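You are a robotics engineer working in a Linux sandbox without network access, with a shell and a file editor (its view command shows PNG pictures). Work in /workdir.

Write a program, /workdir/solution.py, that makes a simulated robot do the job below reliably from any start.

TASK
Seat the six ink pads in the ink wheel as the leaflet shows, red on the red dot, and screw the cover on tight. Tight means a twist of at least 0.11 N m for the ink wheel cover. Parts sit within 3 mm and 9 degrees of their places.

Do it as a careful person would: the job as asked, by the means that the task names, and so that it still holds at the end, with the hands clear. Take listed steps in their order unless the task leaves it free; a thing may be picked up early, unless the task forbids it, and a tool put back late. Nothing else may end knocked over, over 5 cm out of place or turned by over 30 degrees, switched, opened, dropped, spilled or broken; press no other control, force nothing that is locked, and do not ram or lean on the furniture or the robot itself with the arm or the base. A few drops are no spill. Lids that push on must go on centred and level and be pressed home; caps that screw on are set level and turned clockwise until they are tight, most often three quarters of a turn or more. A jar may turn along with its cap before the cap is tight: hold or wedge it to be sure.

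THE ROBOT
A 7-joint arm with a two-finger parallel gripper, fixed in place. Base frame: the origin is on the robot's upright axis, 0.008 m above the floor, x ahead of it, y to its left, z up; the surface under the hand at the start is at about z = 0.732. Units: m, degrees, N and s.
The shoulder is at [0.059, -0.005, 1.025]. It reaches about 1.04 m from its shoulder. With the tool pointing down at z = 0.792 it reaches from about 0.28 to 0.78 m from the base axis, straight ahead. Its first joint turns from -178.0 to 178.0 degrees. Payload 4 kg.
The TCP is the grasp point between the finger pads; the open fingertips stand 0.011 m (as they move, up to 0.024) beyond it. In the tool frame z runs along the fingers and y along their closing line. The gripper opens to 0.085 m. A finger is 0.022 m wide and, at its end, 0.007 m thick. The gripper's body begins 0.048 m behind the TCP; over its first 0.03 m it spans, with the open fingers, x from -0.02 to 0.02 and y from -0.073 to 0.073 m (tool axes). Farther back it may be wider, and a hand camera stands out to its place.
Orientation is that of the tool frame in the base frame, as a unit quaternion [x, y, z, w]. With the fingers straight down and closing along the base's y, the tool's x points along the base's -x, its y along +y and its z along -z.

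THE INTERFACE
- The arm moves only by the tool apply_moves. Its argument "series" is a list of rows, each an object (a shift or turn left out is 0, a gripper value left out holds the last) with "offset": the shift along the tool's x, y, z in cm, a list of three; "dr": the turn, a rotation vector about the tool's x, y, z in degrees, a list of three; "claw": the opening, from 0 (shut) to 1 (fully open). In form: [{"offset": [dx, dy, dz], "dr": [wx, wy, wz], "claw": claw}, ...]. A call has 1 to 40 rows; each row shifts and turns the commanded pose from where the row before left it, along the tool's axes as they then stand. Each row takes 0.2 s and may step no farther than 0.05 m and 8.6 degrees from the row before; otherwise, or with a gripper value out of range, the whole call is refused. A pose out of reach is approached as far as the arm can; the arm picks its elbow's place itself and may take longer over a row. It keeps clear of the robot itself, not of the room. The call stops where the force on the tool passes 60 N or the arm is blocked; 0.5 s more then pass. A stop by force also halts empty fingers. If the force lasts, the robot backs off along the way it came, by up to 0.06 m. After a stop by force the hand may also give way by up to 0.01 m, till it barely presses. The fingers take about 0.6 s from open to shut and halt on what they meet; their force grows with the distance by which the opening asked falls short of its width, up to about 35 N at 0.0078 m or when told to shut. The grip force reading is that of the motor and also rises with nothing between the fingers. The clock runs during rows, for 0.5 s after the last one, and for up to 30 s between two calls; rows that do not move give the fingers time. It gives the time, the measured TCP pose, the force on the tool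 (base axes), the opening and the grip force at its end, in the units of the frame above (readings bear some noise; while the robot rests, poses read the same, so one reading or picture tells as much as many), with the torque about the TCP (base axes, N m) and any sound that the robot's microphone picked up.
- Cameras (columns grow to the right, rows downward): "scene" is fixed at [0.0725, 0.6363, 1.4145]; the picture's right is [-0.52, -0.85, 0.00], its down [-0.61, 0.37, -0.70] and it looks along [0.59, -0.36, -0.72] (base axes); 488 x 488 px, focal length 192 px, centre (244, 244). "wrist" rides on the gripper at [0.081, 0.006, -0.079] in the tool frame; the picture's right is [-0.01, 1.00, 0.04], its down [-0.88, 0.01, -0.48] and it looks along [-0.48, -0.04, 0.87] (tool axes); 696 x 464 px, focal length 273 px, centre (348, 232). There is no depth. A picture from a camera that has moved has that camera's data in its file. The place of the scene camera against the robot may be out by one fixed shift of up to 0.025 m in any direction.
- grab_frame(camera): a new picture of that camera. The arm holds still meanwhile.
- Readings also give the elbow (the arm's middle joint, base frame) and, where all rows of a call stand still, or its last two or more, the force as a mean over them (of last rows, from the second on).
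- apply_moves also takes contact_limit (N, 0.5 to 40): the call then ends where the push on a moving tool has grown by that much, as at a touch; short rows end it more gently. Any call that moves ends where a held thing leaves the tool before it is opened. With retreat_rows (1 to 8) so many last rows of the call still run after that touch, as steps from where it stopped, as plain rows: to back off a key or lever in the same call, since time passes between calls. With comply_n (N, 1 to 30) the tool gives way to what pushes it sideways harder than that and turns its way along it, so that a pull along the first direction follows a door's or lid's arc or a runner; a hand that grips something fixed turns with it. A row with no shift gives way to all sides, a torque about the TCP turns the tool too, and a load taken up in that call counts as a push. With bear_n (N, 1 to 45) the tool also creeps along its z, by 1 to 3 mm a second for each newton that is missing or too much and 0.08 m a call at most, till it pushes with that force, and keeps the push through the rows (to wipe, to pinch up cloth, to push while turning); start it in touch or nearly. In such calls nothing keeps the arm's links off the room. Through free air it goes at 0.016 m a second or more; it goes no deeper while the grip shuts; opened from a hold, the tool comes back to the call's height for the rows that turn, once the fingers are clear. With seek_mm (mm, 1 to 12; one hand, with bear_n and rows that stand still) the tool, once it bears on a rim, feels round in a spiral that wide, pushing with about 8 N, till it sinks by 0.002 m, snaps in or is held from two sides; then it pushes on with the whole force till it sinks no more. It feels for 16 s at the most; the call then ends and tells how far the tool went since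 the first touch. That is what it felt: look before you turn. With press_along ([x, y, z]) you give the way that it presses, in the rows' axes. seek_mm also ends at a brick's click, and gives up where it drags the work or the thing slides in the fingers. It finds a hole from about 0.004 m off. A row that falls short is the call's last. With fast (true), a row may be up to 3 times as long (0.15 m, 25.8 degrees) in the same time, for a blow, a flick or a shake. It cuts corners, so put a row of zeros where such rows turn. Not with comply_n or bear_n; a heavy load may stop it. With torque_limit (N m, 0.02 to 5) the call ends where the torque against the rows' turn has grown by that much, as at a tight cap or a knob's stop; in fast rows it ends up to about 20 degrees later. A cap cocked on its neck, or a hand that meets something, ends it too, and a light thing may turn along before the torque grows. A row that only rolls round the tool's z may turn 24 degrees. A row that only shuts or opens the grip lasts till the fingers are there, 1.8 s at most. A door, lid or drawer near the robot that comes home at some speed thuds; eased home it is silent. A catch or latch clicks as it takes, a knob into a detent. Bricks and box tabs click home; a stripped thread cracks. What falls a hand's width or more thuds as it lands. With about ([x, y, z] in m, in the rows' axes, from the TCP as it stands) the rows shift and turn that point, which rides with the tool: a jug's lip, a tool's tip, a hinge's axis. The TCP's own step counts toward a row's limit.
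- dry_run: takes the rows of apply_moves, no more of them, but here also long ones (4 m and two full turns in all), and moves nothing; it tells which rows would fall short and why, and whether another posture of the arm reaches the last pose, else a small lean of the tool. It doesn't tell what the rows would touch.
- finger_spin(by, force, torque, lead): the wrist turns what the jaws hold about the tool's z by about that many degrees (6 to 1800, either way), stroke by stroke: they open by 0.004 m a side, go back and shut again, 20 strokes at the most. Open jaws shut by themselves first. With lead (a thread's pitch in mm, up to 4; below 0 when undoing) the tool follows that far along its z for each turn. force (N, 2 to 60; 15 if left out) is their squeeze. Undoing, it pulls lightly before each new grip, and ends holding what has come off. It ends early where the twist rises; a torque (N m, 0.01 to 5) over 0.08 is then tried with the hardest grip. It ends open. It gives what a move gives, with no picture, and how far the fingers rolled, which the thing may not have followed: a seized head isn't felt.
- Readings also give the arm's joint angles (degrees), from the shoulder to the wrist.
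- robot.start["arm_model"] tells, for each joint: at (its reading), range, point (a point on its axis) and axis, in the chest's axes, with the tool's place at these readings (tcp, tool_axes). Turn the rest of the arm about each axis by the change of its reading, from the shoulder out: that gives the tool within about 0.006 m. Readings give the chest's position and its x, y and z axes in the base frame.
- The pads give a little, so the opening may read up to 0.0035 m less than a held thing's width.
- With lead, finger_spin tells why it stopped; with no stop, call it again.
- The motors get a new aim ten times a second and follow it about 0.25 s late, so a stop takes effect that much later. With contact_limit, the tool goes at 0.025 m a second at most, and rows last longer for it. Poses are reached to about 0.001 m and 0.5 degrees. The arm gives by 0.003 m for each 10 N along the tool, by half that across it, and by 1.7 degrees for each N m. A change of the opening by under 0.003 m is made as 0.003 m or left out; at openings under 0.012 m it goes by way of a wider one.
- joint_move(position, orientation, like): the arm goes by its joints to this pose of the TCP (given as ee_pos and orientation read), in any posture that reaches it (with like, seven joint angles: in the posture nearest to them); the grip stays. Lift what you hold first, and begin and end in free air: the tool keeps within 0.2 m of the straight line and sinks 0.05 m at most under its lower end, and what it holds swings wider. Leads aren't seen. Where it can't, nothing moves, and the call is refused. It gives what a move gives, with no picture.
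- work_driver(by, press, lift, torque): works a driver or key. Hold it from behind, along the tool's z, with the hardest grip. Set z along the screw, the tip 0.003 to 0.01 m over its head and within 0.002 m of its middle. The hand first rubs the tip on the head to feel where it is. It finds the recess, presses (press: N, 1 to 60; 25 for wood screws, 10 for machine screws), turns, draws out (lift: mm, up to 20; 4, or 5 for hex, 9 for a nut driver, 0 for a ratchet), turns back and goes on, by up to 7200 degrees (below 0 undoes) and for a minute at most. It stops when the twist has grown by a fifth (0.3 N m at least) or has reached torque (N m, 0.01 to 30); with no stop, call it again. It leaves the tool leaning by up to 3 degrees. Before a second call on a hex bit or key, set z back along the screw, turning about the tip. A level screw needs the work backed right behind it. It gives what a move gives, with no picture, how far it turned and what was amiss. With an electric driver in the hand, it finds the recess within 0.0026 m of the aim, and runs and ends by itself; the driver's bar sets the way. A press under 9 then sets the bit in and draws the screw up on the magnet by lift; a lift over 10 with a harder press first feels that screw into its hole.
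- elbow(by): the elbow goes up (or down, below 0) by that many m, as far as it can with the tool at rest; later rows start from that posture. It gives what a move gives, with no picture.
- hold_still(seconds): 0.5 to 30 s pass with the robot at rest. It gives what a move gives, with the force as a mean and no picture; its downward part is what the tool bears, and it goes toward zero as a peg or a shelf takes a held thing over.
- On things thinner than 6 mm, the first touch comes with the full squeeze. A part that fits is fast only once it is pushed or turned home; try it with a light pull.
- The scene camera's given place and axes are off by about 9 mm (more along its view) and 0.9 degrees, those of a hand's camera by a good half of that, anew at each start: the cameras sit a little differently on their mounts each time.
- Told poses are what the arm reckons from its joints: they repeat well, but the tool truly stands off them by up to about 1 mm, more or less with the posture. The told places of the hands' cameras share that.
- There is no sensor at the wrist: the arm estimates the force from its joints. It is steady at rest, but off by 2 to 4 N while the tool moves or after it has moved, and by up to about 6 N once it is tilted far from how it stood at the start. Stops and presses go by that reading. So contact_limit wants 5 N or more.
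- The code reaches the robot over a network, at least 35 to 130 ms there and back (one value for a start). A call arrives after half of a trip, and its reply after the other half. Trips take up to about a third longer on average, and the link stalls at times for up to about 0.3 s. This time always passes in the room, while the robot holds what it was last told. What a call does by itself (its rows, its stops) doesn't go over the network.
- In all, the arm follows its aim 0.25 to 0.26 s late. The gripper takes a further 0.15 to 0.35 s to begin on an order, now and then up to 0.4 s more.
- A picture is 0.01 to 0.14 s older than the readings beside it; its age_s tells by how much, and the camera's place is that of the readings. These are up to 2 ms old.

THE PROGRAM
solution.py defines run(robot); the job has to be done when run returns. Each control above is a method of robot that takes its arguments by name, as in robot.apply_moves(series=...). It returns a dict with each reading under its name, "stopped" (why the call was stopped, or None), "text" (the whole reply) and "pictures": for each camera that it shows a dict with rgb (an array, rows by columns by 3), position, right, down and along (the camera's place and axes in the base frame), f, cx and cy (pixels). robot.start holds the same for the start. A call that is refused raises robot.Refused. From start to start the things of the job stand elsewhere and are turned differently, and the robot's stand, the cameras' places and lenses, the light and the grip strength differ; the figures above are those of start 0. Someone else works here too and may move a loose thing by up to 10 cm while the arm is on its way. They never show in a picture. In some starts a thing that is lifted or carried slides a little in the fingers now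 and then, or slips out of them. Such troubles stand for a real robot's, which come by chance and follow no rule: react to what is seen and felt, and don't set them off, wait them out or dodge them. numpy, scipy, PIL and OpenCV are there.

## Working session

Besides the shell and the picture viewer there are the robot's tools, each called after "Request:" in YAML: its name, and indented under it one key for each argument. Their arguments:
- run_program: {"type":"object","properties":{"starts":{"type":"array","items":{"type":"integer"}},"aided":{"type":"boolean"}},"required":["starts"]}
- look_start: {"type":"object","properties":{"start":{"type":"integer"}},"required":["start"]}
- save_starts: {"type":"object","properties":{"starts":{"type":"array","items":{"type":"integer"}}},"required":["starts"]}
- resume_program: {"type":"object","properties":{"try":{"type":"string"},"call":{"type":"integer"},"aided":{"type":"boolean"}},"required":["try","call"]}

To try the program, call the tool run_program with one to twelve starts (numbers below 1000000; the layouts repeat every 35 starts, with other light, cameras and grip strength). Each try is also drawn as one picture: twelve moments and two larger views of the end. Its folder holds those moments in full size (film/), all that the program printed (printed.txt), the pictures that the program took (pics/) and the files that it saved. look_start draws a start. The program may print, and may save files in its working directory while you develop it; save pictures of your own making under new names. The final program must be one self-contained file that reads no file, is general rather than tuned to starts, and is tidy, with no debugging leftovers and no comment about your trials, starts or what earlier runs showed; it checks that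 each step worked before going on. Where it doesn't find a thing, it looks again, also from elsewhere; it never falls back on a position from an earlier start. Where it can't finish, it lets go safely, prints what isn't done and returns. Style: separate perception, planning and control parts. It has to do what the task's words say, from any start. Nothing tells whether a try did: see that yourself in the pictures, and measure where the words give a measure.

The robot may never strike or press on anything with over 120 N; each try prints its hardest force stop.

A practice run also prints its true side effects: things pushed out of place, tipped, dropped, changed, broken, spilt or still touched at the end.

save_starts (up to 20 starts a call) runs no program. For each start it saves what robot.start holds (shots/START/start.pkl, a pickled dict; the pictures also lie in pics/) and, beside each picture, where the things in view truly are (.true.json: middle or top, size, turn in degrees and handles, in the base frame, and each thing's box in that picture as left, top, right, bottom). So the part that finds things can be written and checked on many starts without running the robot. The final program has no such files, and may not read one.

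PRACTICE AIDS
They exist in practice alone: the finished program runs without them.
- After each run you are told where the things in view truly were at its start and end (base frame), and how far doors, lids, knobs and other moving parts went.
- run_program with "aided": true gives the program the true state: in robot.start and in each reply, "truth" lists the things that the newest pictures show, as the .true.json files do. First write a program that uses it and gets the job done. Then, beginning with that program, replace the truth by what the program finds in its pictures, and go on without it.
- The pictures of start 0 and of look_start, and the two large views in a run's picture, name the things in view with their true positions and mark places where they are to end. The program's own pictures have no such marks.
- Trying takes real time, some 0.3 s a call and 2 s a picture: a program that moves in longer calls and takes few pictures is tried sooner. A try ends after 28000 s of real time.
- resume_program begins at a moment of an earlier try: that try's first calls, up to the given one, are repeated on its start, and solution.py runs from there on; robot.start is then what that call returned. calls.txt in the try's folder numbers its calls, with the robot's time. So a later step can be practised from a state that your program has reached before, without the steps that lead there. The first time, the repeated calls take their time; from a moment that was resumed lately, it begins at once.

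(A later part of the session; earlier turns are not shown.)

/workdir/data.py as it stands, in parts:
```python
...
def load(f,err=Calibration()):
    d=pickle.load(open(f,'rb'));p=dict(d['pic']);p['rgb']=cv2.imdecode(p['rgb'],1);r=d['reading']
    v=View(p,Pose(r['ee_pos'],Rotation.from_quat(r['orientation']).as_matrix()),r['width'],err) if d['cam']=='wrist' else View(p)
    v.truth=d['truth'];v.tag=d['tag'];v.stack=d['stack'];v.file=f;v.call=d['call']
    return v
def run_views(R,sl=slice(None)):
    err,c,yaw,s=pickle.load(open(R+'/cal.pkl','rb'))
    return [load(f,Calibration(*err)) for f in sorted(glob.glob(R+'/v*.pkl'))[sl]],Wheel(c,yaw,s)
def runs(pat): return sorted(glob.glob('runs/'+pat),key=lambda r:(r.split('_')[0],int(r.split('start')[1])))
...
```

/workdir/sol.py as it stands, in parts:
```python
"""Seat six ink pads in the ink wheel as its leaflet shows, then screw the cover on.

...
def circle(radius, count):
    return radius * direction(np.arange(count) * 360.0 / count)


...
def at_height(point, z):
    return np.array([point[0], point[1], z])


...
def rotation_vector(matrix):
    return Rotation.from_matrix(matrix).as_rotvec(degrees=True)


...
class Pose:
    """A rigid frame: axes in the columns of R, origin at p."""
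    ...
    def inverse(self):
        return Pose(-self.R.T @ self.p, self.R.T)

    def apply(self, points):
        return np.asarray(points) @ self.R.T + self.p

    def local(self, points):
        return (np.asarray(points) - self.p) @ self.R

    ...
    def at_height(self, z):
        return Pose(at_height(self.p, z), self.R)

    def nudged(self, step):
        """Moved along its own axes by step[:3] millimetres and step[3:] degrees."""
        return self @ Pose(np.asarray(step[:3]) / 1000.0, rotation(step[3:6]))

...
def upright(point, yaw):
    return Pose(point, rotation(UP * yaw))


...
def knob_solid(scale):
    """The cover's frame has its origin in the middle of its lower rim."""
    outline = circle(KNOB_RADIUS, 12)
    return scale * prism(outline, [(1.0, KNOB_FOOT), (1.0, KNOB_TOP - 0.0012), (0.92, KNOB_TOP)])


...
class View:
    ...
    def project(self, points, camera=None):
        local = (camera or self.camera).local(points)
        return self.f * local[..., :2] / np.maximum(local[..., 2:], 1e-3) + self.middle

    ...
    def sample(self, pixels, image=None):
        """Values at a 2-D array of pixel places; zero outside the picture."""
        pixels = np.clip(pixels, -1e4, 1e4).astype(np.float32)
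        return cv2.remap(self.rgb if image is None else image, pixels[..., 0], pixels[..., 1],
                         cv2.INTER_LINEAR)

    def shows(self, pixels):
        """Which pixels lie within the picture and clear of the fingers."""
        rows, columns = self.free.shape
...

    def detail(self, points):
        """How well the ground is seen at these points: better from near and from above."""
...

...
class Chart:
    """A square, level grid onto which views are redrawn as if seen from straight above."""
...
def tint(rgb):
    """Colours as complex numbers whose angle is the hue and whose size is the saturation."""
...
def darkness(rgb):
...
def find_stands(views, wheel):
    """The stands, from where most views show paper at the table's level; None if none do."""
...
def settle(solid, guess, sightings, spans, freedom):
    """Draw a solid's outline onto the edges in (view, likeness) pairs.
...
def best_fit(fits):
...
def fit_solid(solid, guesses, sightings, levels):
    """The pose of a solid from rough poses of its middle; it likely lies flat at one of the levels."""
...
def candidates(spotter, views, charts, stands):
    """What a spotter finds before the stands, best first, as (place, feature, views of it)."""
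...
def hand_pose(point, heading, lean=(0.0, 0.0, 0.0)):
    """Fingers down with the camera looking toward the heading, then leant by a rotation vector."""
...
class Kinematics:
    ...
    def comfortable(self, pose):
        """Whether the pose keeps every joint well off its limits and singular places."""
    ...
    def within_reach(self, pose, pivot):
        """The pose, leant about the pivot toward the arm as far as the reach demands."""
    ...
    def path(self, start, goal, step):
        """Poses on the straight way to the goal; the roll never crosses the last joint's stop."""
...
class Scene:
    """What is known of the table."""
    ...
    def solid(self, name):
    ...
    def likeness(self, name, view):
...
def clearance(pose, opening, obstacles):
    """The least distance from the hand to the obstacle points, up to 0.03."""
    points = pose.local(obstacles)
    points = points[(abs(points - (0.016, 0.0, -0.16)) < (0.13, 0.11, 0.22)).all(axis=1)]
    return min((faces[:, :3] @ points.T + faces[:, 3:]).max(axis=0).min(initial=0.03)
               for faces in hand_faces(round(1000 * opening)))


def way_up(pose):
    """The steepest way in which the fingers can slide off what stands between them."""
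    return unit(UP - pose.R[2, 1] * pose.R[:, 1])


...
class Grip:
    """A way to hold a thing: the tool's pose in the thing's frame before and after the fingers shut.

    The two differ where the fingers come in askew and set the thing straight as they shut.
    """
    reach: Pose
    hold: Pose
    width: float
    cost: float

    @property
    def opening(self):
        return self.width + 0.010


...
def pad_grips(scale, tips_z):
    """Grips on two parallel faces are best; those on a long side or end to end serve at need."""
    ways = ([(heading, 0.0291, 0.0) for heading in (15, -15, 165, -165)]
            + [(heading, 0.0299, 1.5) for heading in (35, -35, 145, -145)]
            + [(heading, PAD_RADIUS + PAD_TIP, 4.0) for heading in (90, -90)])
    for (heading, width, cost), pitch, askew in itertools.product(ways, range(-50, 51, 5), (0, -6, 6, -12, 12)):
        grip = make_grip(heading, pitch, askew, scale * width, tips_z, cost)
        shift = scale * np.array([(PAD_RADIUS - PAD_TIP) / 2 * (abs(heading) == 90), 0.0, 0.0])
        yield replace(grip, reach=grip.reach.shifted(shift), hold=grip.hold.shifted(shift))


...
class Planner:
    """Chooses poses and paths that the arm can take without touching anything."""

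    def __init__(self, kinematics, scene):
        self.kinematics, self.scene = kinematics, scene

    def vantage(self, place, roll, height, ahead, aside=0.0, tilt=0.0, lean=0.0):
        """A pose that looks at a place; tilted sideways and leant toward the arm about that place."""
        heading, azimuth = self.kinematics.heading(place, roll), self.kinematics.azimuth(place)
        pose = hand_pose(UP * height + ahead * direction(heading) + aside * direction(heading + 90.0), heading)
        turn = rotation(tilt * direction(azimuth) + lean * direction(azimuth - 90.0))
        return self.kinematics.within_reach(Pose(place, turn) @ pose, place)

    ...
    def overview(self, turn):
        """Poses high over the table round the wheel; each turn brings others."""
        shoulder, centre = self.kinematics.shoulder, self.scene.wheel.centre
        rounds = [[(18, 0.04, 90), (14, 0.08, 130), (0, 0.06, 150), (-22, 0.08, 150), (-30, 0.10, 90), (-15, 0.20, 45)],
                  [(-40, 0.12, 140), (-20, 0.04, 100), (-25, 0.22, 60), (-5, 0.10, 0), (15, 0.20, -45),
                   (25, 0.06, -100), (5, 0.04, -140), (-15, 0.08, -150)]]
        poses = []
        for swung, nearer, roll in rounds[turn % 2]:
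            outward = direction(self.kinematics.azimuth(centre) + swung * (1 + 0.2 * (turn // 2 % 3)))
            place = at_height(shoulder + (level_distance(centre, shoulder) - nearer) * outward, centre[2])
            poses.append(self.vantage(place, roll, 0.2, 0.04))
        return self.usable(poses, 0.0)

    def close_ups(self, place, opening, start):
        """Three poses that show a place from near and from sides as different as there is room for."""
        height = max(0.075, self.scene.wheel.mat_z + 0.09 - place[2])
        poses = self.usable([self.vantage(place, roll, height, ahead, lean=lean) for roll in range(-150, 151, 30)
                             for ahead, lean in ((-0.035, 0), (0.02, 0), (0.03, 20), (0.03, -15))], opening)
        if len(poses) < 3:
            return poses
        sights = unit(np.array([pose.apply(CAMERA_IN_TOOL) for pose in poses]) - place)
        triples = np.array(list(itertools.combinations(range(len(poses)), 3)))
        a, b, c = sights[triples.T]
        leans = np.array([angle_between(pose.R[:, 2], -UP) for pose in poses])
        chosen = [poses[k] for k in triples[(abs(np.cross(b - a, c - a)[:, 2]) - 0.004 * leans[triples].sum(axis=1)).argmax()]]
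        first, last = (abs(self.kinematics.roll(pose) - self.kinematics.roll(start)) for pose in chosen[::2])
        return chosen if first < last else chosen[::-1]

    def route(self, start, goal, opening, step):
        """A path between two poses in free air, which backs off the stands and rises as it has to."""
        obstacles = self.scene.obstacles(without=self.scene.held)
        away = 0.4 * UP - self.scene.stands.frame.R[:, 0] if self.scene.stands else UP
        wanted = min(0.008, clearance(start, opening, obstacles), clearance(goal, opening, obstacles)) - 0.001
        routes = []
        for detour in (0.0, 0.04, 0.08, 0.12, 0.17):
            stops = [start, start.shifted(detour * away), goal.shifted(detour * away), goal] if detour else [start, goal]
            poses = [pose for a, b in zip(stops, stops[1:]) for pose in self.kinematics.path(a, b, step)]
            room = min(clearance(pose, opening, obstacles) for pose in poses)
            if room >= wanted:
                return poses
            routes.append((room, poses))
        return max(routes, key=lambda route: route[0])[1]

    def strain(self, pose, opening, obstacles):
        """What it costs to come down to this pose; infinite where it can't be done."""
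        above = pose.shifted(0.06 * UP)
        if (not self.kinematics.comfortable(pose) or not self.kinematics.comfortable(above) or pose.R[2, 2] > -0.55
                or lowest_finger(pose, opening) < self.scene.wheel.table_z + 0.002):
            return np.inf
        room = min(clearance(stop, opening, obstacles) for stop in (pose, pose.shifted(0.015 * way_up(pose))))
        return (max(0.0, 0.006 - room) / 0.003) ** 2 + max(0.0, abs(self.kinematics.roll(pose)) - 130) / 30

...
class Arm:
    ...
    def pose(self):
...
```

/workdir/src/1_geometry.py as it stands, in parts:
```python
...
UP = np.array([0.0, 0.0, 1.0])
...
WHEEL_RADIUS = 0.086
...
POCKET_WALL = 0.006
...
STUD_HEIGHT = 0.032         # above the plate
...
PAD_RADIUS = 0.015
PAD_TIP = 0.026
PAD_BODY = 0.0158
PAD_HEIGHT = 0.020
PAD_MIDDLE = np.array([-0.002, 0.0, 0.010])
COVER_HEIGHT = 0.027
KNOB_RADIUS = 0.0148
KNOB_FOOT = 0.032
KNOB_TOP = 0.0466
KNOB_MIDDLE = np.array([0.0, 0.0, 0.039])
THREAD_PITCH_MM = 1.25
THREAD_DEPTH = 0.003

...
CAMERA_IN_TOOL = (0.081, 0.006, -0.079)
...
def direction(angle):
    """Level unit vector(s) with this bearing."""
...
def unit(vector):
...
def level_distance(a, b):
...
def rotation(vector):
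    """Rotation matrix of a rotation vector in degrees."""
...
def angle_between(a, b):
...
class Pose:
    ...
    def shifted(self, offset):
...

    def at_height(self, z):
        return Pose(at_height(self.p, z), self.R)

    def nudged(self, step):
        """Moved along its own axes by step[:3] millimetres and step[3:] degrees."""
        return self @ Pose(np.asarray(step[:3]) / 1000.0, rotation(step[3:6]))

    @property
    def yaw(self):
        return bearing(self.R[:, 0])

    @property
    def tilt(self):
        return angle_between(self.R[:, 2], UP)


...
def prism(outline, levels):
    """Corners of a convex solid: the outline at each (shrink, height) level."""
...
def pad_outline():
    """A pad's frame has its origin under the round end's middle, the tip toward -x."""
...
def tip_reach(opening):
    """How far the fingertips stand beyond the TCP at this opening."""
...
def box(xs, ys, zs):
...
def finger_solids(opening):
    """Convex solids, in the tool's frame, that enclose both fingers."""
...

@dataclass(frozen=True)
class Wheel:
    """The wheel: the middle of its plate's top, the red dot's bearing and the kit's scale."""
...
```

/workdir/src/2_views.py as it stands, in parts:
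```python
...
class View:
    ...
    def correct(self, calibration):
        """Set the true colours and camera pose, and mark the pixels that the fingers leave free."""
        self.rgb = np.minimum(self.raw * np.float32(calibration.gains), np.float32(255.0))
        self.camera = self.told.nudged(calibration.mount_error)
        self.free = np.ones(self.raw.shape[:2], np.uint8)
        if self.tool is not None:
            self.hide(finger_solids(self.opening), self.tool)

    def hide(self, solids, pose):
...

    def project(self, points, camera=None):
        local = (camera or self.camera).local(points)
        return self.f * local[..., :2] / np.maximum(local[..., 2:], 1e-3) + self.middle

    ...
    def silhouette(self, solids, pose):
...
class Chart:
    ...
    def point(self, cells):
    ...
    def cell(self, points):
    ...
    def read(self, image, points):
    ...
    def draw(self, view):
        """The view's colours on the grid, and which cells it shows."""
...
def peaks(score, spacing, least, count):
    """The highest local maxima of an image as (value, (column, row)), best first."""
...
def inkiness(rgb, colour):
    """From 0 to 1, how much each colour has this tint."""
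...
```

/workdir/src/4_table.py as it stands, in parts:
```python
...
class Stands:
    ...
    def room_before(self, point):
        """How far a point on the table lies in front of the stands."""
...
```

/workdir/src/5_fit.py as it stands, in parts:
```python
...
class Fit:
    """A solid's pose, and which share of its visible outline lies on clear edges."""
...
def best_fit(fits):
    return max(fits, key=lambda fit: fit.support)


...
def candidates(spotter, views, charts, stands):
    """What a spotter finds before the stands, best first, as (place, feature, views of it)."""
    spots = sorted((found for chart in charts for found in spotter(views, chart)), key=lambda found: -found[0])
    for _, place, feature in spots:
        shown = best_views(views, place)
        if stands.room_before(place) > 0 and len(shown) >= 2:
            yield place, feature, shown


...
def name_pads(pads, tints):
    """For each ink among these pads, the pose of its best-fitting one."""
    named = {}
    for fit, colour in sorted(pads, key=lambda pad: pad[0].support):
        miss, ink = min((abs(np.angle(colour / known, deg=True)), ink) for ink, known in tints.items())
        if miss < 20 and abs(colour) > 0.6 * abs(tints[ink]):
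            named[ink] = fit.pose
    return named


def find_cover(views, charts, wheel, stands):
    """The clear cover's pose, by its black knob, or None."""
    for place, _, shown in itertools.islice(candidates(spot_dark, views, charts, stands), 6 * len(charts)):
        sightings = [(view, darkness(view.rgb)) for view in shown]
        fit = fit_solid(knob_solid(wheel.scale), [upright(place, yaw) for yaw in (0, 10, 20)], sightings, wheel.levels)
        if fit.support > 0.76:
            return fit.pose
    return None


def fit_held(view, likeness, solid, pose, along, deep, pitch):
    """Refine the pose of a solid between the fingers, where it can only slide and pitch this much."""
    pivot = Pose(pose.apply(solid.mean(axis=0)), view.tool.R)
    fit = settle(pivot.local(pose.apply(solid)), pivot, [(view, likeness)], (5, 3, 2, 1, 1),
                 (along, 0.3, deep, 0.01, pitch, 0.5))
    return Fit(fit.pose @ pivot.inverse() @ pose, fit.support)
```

```bash
cd /workdir && cat > t1.py <<'E'
from data import *
def fit_held2(view, likeness, solid, pose, freedom):
    pivot = Pose(pose.apply(solid.mean(axis=0)), view.tool.R)
    held=pivot.local(pose.apply(solid))
    fit = best_fit(settle(held, pivot.nudged((0,0,0,0,0,yaw)), [(view, likeness)], (5, 3, 2, 1, 1),freedom) for yaw in (0,-12,12))
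    d=pivot.inverse()@fit.pose
    return '%.2f %s'%(fit.support,np.r_[1000*d.p,rotation_vector(d.R)].round(1))
for R in runs('013*'):
    order,tints=pickle.load(open(R+'/stock.pkl','rb'))
    fs=sorted(glob.glob(R+'/held*.pkl'))
    for f0,f1 in zip(fs[::2],fs[1::2]):
        k=int(f0[-7:-4]);V,w=run_views(R,slice(k,k+2));sc=Scene(wheel=w,tints=tints)
        p0,R0,_,_=pickle.load(open(f0,'rb'));h=V[0].tool.inverse()@Pose(p0,R0);n=V[0].tag
        print(R[-2:],n[:3],*[fit_held2(v,sc.likeness(n,v),sc.solid(n),v.tool@h,fr) for v,fr in zip(V,[(1.5,.3,.3,.5,1,10),(1,.3,1,.5,2,10)])])
for R in runs('010*')[::2]:
    V,w=run_views(R,slice(1,3));v=V[-1]
    px=v.project(at_height(w.centre,w.mat_z)+circle(.11,60)[None]);c=v.sample(px)[v.shows(px)]
    t=tint(np.median(c,0));print('%.2f/%d'%(abs(t),np.angle(t,deg=True)),end=' ')
V,w=run_views('runs/013_start0',slice(3,18));st=find_stands(V,w)
ch=Chart(at_height(w.centre,w.mat_z+.036),.55,.003)
for place,_,shown in itertools.islice(candidates(spot_dark,V,[ch],st),6):
    fit = fit_solid(knob_solid(w.scale), [upright(place, yaw) for yaw in (0, 10, 20)], [(view, darkness(view.rgb)) for view in shown], w.levels)
    print(place,fit.support,fit.pose.p,fit.pose.tilt,[int(v.detail(place)) for v in shown])
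E
python t1.py
```

```text
t0 red 0.93 [ 0.3 -0.1  0.   0.   0.1  1.1] 0.94 [ 0.7  0.1  1.  -0.   0.8  0.6]
t0 ora 0.96 [-0.4 -0.1  0.   0.   0.   0.1] 0.95 [-0.4 -0.2  0.1  0.1 -0.2 -0.2]
t0 yel 0.98 [ 0.3 -0.1  0.   0.  -0.   0.1] 0.96 [ 0.1 -0.   0.5  0.1  1.  -0.3]
t0 blu 0.98 [ 0.5 -0.2  0.   0.  -0.   0.7] 0.98 [ 0.2 -0.   0.3 -0.1 -0.4  0.1]
t0 gre 0.92 [ 0.3 -0.1  0.   0.1  0.3  2.6] 0.97 [ 0.1 -0.1  0.1  0.   0.3  1.1]
t0 pur 0.79 [ 0.3 -0.2  0.   0.  -0.1 -0.4] 0.82 [ 0.  -0.1  0.3  0.  -0.2  2.1]
t0 cov 0.98 [-0.1 -0.2 -0.   0.1 -0.1 -1.2] 0.99 [-0.  -0.1  0.   0.  -0.2 -0.9]
t2 red 0.91 [ 0.5  0.1  0.  -0.  -0.1  0.4] 0.95 [ 0.9  0.3  0.5 -0.   0.  -0.1]
t2 ora 0.85 [-0.4 -0.1 -0.   0.  -0.  -1.1] 0.89 [ 0.1 -0.   0.1 -0.   0.  -1.2]
t2 yel 0.96 [ 0.2 -0.1 -0.   0.   0.2  1.4] 0.93 [-0.2  0.  -0.3  0.   0.1  0.5]
t2 blu 0.79 [ 0.4  0.   0.  -0.  -0.   0.1] 0.77 [ 0.2  0.   0.3 -0.  -0.   1.9]
t2 pur 0.70 [ 0.1  0.1  0.  -0.  -0.1  1.2] 0.78 [-0.  -0.1  0.   0.  -0.  -0. ]
t2 gre 0.82 [ 0.4  0.1  0.  -0.  -0.   5.2] 0.75 [ 0.3  0.1  0.3 -0.  -0.1  0.2]
t2 cov 0.89 [-0.1 -0.1  0.   0.  -0.  -0.2] 0.90 [ 0.   0.   0.1 -0.  -0.1 -1. ]
t8 red 0.87 [ 2.   0.4  0.1 -0.   0.2  2. ] 0.85 [ 0.6  0.5  0.1 -0.2  1.4  1.8]
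t8 ora 0.82 [ 0.2 -0.1  0.   0.  -0.   0.3] 0.94 [ 0.   0.2  0.1 -0.  -0.4  0.3]
t8 yel 0.73 [ 1.4  0.3  0.1 -0.  -0.1  9.7] 0.82 [ 0.3  0.2  0.5 -0.1 -0.1  9.6]
t8 pur 0.74 [-0.2 -0.   0.   0.  -0.   1.5] 0.63 [-0.2 -0.1 -0.1  0.1 -0.3  1.7]
t8 gre 0.82 [-0.3 -0.1  0.   0.  -0.1  4.4] 0.81 [-0.2  0.  -0.1  0.  -0.4  3.2]
t8 blu 0.87 [ 0.9  0.   0.   0.  -0.2 -0.2] 0.91 [ 0.4 -0.1  0.7 -0.  -0.1 -0.7]
t8 cov 0.99 [-0.7  0.  -0.  -0.  -0.   1. ] 0.99 [-0.3  0.1 -0.3  0.  -0.1  1. ]
0.10/-129 0.09/-130 0.11/-139 0.10/-142 0.12/-136 0.09/-139 [ 0.221 -0.091  0.774] 0.8282049794187358 [ 0.238 -0.09   0.737] 37.59900438709667 [1, 1]
[0.617 0.398 0.774] 0.9832332976294696 [0.62  0.403 0.738] 3.483381310884121e-07 [9, 9, 6, 5]
[ 0.635 -0.346  0.774] 0.4964759138192032 [ 0.611 -0.362  0.742] 46.09806492040735 [2, 1, 0]
[ 0.212 -0.067  0.774] 0.20561229007351953 [ 0.21  -0.06   0.732] 3.891145549642785e-08 [1, 0]
[1.058 0.545 0.774] 0.1884749206062725 [1.055 0.534 0.732] 9.083292276129606e-08 [0, 0]
[0.224 0.176 0.774] 0.28900742325317963 [0.22  0.172 0.732] 1.3029569232661303e-07 [3, 0]
```

```bash
cd /workdir && python - <<'E'
def sub(p,a,b):
    s=open(p).read();assert s.count(a)==1,(p,a,s.count(a));open(p,'w').write(s.replace(a,b))
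def cut(p,a,b,new):
    s=open(p).read();i=s.index(a);j=s.index(b,i) if b else len(s);open(p,'w').write(s[:i]+new+s[j:])
open('ed.py','w').write('''def sub(p,a,b):
    s=open(p).read();assert s.count(a)==1,(p,a,s.count(a));open(p,'w').write(s.replace(a,b))
def cut(p,a,b,new):
    s=open(p).read();i=s.index(a);j=s.index(b,i+1) if b else len(s);open(p,'w').write(s[:i]+new+s[j:])
''')
sub('src/1_geometry.py','''@dataclass(frozen=True)
class Wheel:''','''def body_solids():
    """Convex solids, in the tool's frame, that enclose the gripper's body, its camera and the wrist."""
    return [box((-0.02, 0.02), (-0.073, 0.073), (-0.09, -0.048)),
            box((-0.04, 0.112), (-0.047, 0.047), (-0.17, -0.06)),
            box((-0.08, 0.0), (-0.047, 0.047), (-0.2, -0.12)),
            prism(circle(0.05, 8), [(1.0, -0.1), (1.0, -0.36)])]


def lowest(pose, solids):
    return pose.apply(np.vstack(solids))[:, 2].min()


@dataclass(frozen=True)
class Wheel:''')
sub('src/1_geometry.py','''    @property
    def radius(self):''','''    @property
    def frame(self):
        return upright(self.centre, self.yaw)

    @property
    def radius(self):''')
cut('src/2_views.py','''            self.hide(finger''','    def project','''            fingers = self.silhouette(finger_solids(self.opening), self.tool)
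            self.free -= cv2.dilate(fingers, np.ones((5, 5), np.uint8))

''')
sub('src/5_fit.py','if stands.room_before(place) > 0 and len(shown) >= 2:','if stands.room_before(place) > 0 and level_distance(place, (0, 0)) > 0.29 and len(shown) >= 2:')
cut('src/5_fit.py','def find_cover',None,'''def find_cover(views, charts, wheel, stands):
    """The fit of the clear cover, by its black knob, or None."""
    fits = [fit_solid(knob_solid(wheel.scale), [upright(place, yaw) for yaw in (0, 10, 20)],
                      [(view, darkness(view.rgb)) for view in shown], wheel.levels)
            for place, _, shown in itertools.islice(candidates(spot_dark, views, charts, stands), 6 * len(charts))]
    return best_fit(fit for fit in fits if fit.support > 0.76)


def fit_held(view, likeness, solid, pose, resting):
    """Refine the pose of a solid between the fingers; one that still rests can't have sunk or pitched.

    The fingers mostly square a thing up, so only a clear turn in them is believed.
    """
    pivot = Pose(pose.apply(solid.mean(axis=0)), view.tool.R)
    held, deep, pitch = pivot.local(pose.apply(solid)), *((0.3, 1.0) if resting else (1.0, 2.5))

    def attempt(turn, freedom):
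        return settle(held, pivot.nudged((0, 0, 0, 0, 0, turn)), [(view, likeness)], (6, 4, 2, 1, 1),
                      (1.2, 0.3, deep, 0.5, pitch, freedom))

    fit = best_fit(attempt(turn, 15.0) for turn in (0, -12, 12))
    if abs(rotation_vector(pivot.R.T @ fit.pose.R)[2]) < 6.0:
        fit = attempt(0, 0.7)
    return Fit(fit.pose @ pivot.inverse() @ pose, fit.support)


''')
sub('src/5_fit.py','return max(fits, key=lambda fit: fit.support)','return max(fits, key=lambda fit: fit.support, default=None)')
sub('src/5_fit.py','"""For each ink among these pads, the pose of its best-fitting one."""','"""For each ink among these pads, its best fit."""')
sub('src/5_fit.py','named[ink] = fit.pose','named[ink] = fit')
s=open('src/4_table.py').read().rstrip('\n')
open('src/4_table.py','w').write(s+'''


def find_bare_mat(views, wheel, taken):
    """Places on the wheel's grey mat, away from the taken points, as (room round it, place)."""
    chart = Chart(at_height(wheel.centre, wheel.mat_z), 0.33, 0.004)
    grey, seen = np.zeros((2, chart.size, chart.size))
    for view in views:
        rgb, shown = chart.draw(view)
        grey += shown & (abs(tint(cv2.blur(rgb, (3, 3)))) < 0.17)
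        seen += shown
    bare = np.uint8((grey > 0.5 * seen) & (level_distance(chart.points, wheel.centre) < 0.32))
    columns, rows = chart.cell(taken).T
    bare[rows, columns] = 0
    room = chart.step * cv2.distanceTransform(bare, cv2.DIST_L2, 5)
    return [(value, chart.point(cell)) for value, cell in peaks(room, 0.04 / chart.step, 0.03, 8)]


''')
s=open('src/3_wheel.py').read().rstrip('\n')
open('src/3_wheel.py','w').write(s+'''


def turned_to_red(view, wheel, red):
    """The wheel, with its first slot where this view shows the red dot or the red pad."""
    def miss(slot):
        pixels = view.project(wheel.seat(slot).apply(Chart(0.004 * UP, 0.003, 0.001).points))
        return abs(tint(view.sample(pixels)).mean() - red)

    return replace(wheel, yaw=wheel.seat(min(range(6), key=miss)).yaw)


''')
E
cat > src/7_planning.py <<'E'
# ---- the scene ----------------------------------------------------------------------

COVER = "cover"


def called(name):
    return "the cover" if name == COVER else f"the {name} pad"


@dataclass
class Scene:
    """What is known of the table. Each pad goes by its ink's name."""
    wheel: Wheel = None
    stands: Stands = None
    order: tuple = None
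    tints: dict = None
    poses: dict = field(default_factory=dict)
    held: str = None
    clutter: np.ndarray = field(default_factory=lambda: np.zeros((0, 3)))
    misgrips: list = field(default_factory=list)    # tool poses at which a grip has failed

    def solid(self, name):
        return (knob_solid if name == COVER else pad_solid)(self.wheel.scale)

    def likeness(self, name, view):
        return darkness(view.rgb) if name == COVER else inkiness(view.rgb, self.tints[name])

    def middle(self, name):
        return self.poses[name].apply(self.wheel.scale * (KNOB_MIDDLE if name == COVER else PAD_MIDDLE))

    def seat(self, ink):
        return self.wheel.seat(self.order.index(ink))

    def is_seated(self, ink):
        miss = self.seat(ink).inverse() @ self.poses[ink]
        return (np.linalg.norm(miss.apply(PAD_MIDDLE) - PAD_MIDDLE) < 0.0022
                and np.linalg.norm(rotation_vector(miss.R)) < 7.0)

    def is_covered(self):
        return level_distance(self.poses[COVER].p, self.wheel.centre) < 1.9 * self.wheel.radius

    def cover_gap(self):
        """How far the cover is from being screwed down; infinite if it isn't level on the stud."""
        cover, centre = self.poses[COVER], self.wheel.centre
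        on_stud = level_distance(self.middle(COVER), centre) < 0.003 and cover.tilt < 7.0
        return cover.p[2] - centre[2] if on_stud else np.inf

    def move_wheel(self, wheel):
        """Take the wheel's new pose; the seated pads ride along."""
        for ink in list(filter(self.is_seated, self.order)):
            self.poses[ink] = wheel.frame @ self.wheel.frame.inverse() @ self.poses[ink]
        self.wheel = wheel

    def obstacles(self, without=None):
        """Points on all that stands on the table, but for one pad or the cover."""
        if self.wheel is None:
            return self.clutter
        scale = self.wheel.scale
        disc = np.vstack([circle(WHEEL_RADIUS * share, int(120 * share)) for share in (1.0, 0.8, 0.6, 0.4)])
        stud = prism(circle(0.006, 8), [(1.0, 0.012), (1.0, 0.022), (0.5, STUD_HEIGHT)])
        corners = pad_outline()
        edge = np.vstack([corners + k / 3 * (np.roll(corners, 1, axis=0) - corners) for k in range(3)])
        pad = prism(edge, [(1.0, 0.0), (1.0, 0.008), (1.0, PAD_BODY), (0.88, PAD_HEIGHT)])
        cover = np.vstack([disc + COVER_HEIGHT * UP, knob_solid(1.0)])
        parts = [self.clutter, self.wheel.frame.apply(scale * np.vstack([disc, stud]))]
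        parts += [pose.apply(scale * (cover if name == COVER else pad))
                  for name, pose in self.poses.items() if name != without]
        if self.stands:
            parts.append(self.stands.points - 0.008 * self.stands.frame.R[:, 0])
        return np.vstack(parts)


@lru_cache(maxsize=None)
def hand_faces(opening_mm):
    """The bounding planes of each convex part of the hand."""
    solids = finger_solids(opening_mm / 1000) + body_solids()
    return [np.unique(ConvexHull(solid).equations.round(6), axis=0) for solid in solids]


def clearance(pose, opening, obstacles):
    """The least distance from the hand to the obstacle points, up to 0.03."""
    points = pose.local(obstacles)
    points = points[(abs(points - (0.016, 0.0, -0.16)) < (0.13, 0.11, 0.22)).all(axis=1)]
    return min((faces[:, :3] @ points.T + faces[:, 3:]).max(axis=0).min(initial=0.03)
               for faces in hand_faces(round(1000 * opening)))


# ---- grips --------------------------------------------------------------------------

def way_up(pose):
    """The steepest way in which the fingers can slide off what stands between them."""
    return unit(UP - pose.R[2, 1] * pose.R[:, 1])


@dataclass
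class Grip:
    """A way to hold a thing: the tool's pose in the thing's frame before and after the fingers shut.

    The two differ where the fingers come in askew and set the thing straight as they shut.
    """
    reach: Pose
    hold: Pose
    width: float
    cost: float

    @property
    def opening(self):
        return self.width + 0.010

    def moved(self, frame):
        return replace(self, reach=frame @ self.reach, hold=frame @ self.hold)


def make_grip(heading, pitch, askew, width, tips_z, cost):
    """A grip across the z axis, pitched about the closing line, with the fingers' lowest edge at tips_z."""
    contact = Pose((-0.005 * np.clip(pitch / 20, -1, 1), 0.0, tip_reach(width) - 0.004)).inverse()
    turned = hand_pose((0.0, 0.0, 0.0), heading).nudged((0, 0, 0, 0, pitch, 0))
    turned = turned.shifted(UP * (tips_z - lowest(turned @ contact, finger_solids(width))))
    return Grip(turned.nudged((0, 0, 0, askew, 0, 0)) @ contact, turned @ contact, width,
                cost + abs(pitch) / 20 + abs(askew) / 4)


@lru_cache(maxsize=None)
def pad_grips(scale):
    """Grips on two parallel faces are best; those on a long side or end to end serve at need."""
    ways = ([(heading, PAD_WIDTH, 0.0, 0.0) for heading in (15, -15, 165, -165)]
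            + [(heading, 2 * PAD_RADIUS, 0.0, 1.5) for heading in (35, -35, 145, -145)]
            + [(heading, PAD_RADIUS + PAD_TIP, (PAD_RADIUS - PAD_TIP) / 2, 4.0) for heading in (90, -90)])
    tips_z = scale * POCKET_WALL + 0.0018
    return [make_grip(heading, pitch, askew, scale * width, tips_z, cost).moved(Pose((scale * x, 0.0, 0.0)))
            for heading, width, x, cost in ways for pitch in range(-50, 51, 5) for askew in (0, -6, 6, -12, 12)]


@lru_cache(maxsize=None)
def knob_grips(scale):
    return [make_grip(heading, pitch, 0, scale * KNOB_WIDTH, scale * COVER_HEIGHT + 0.005, 0.0)
            for heading in range(15, 360, 30) for pitch in range(-45, 46, 5)]


# ---- poses and paths ----------------------------------------------------------------

@dataclass
class Transfer:
    """A way to take a thing from where it is to a target pose."""
    cost: float = np.inf
    grip: Grip = None
    target: Pose = None


class Planner:
    """Chooses poses and paths that the arm can take without touching anything."""

    def __init__(self, kinematics, scene):
        self.kinematics, self.scene = kinematics, scene

    def vantage(self, place, roll, height, ahead, aside=0.0, tilt=0.0, lean=0.0):
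        """A pose that looks at a place; tilted sideways and leant toward the arm about that place."""
        heading, azimuth = self.kinematics.heading(place, roll), self.kinematics.azimuth(place)
        pose = hand_pose(UP * height + ahead * direction(heading) + aside * direction(heading + 90.0), heading)
        turn = rotation(tilt * direction(azimuth) + lean * direction(azimuth - 90.0))
        return self.kinematics.within_reach(Pose(place, turn) @ pose, place)

    def usable(self, poses, opening):
        obstacles = self.scene.obstacles()
        return [pose for pose in poses
                if self.kinematics.comfortable(pose) and clearance(pose, opening, obstacles) > 0.01]

    def overview(self, turn):
        """Poses high over the table round the wheel; each turn brings others."""
        shoulder, centre = self.kinematics.shoulder, self.scene.wheel.centre
        rounds = [[(18, 0.04, 90), (14, 0.08, 130), (0, 0.06, 150), (-22, 0.08, 150), (-30, 0.10, 90), (-15, 0.20, 45)],
                  [(-40, 0.12, 140), (-20, 0.04, 100), (-25, 0.22, 60), (-5, 0.10, 0), (15, 0.20, -45),
                   (25, 0.06, -100), (5, 0.04, -140), (-15, 0.08, -150)]]
        poses = []
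        for swung, nearer, roll in rounds[turn % 2]:
            outward = direction(self.kinematics.azimuth(centre) + swung * (1 + 0.2 * (turn // 2 % 3)))
            place = at_height(shoulder + (level_distance(centre, shoulder) - nearer) * outward, centre[2])
            poses.append(self.vantage(place, roll, 0.2, 0.04))
        return self.usable(poses, 0.0)

    def close_ups(self, place, opening, start):
        """Three poses that show a place from near and from sides as different as there is room for."""
        height = max(0.075, self.scene.wheel.mat_z + 0.09 - place[2])
        poses = self.usable([self.vantage(place, roll, height, ahead, lean=lean) for roll in range(-150, 151, 30)
                             for ahead, lean in ((-0.035, 0), (0.02, 0), (0.03, 20), (0.03, -15))], opening)
        if len(poses) < 3:
            return poses
        sights = unit(np.array([pose.apply(CAMERA_IN_TOOL) for pose in poses]) - place)
        triples = np.array(list(itertools.combinations(range(len(poses)), 3)))
        a, b, c = sights[triples.T]
        leans = np.array([angle_between(pose.R[:, 2], -UP) for pose in poses])
        merit = abs(np.cross(b - a, c - a)[:, 2]) - 0.004 * leans[triples].sum(axis=1)
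        chosen = [poses[k] for k in triples[merit.argmax()]]
        first, last = (abs(self.kinematics.roll(pose) - self.kinematics.roll(start)) for pose in chosen[::2])
        return chosen if first < last else chosen[::-1]

    def route(self, start, goal, opening, step):
        """A path between two poses in free air, which backs off the stands and rises as it has to."""
        obstacles = self.scene.obstacles(without=self.scene.held)
        away = 0.4 * UP - self.scene.stands.frame.R[:, 0] if self.scene.stands else UP
        wanted = min(0.008, clearance(start, opening, obstacles), clearance(goal, opening, obstacles)) - 0.001
        routes = []
        for detour in (0.0, 0.04, 0.08, 0.12, 0.17):
            stops = [start, start.shifted(detour * away), goal.shifted(detour * away), goal] if detour else [start, goal]
            poses = [pose for a, b in zip(stops, stops[1:]) for pose in self.kinematics.path(a, b, step)]
            room = min(clearance(pose, opening, obstacles) for pose in poses)
            if room >= wanted:
                return poses
            routes.append((room, poses))
        return max(routes, key=lambda route: route[0])[1]

    def strain(self, pose, opening, obstacles):
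        """What it costs to come down to this pose; infinite where it can't be done."""
        wheel = self.scene.wheel
        if (lowest(pose, body_solids()) < wheel.mat_z + 0.012
                or lowest(pose, finger_solids(opening)) < wheel.table_z + 0.002
                or not all(map(self.kinematics.comfortable, (pose, pose.shifted(0.06 * UP))))):
            return np.inf
        room = min(clearance(stop, opening, obstacles) for stop in (pose, pose.shifted(0.015 * way_up(pose))))
        failures = sum(np.linalg.norm(pose.p - other.p) < 0.01 and np.linalg.norm(pose.R - other.R) < 0.4
                       for other in self.scene.misgrips)
        return ((max(0.0, 0.006 - room) / 0.003) ** 2 + 3.0 * failures
                + max(0.0, abs(self.kinematics.roll(pose)) - 130) / 30)

    def transfer(self, name, grips, targets):
        """The cheapest way to take a thing to one of the targets with one of the grips."""
        source, obstacles = self.scene.poses[name], self.scene.obstacles(without=name)
        best = Transfer()
        for grip in sorted(grips, key=lambda grip: grip.cost):
            if grip.cost >= best.cost:
                break
            cost = grip.cost + self.strain(source @ grip.reach, grip.opening, obstacles)
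            for target in targets:
                if cost >= best.cost:
                    break
                total = cost + self.strain(target @ grip.hold, grip.opening, obstacles)
                if total < best.cost:
                    best = Transfer(total, grip, target)
        return best

    def to_seat(self, ink):
        return self.transfer(ink, pad_grips(self.scene.wheel.scale), [self.scene.seat(ink)])

    def to_stud(self):
        wheel = self.scene.wheel
        targets = [upright(wheel.centre + THREAD_DEPTH * UP, yaw) for yaw in range(0, 360, 30)]
        return self.transfer(COVER, knob_grips(wheel.scale), targets)

    def to_bare_mat(self, name, places):
        grips = (knob_grips if name == COVER else pad_grips)(self.scene.wheel.scale)
        return self.transfer(name, grips, [upright(place, yaw) for place in places for yaw in range(0, 360, 30)])

    def knob_hold(self, roll):
        """The upright grip, nearest to this roll, on the knob of the cover on the stud, and the tool's pose."""
        cover, wheel = self.scene.poses[COVER], self.scene.wheel
        cover = upright(at_height(wheel.centre, cover.p[2]), cover.yaw)
        grip = min((grip for grip in knob_grips(wheel.scale) if grip.cost == 0),
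                   key=lambda grip: abs(self.kinematics.roll(cover @ grip.hold) - roll))
        return grip, cover @ grip.hold


E
python - <<'E'
from ed import *
sub('src/1_geometry.py','PAD_TIP = 0.026\n','PAD_WIDTH = 0.0291         # across two parallel faces\nPAD_TIP = 0.026\n')
sub('src/1_geometry.py','KNOB_FOOT =','KNOB_WIDTH = 0.0286\nKNOB_FOOT =')
sub('src/1_geometry.py','THREAD_PITCH_MM = 1.25\nTHREAD_DEPTH = 0.003','THREAD_PITCH = 0.00125\nTHREAD_DEPTH = 0.0037')
E
```

```text
(no output)
```

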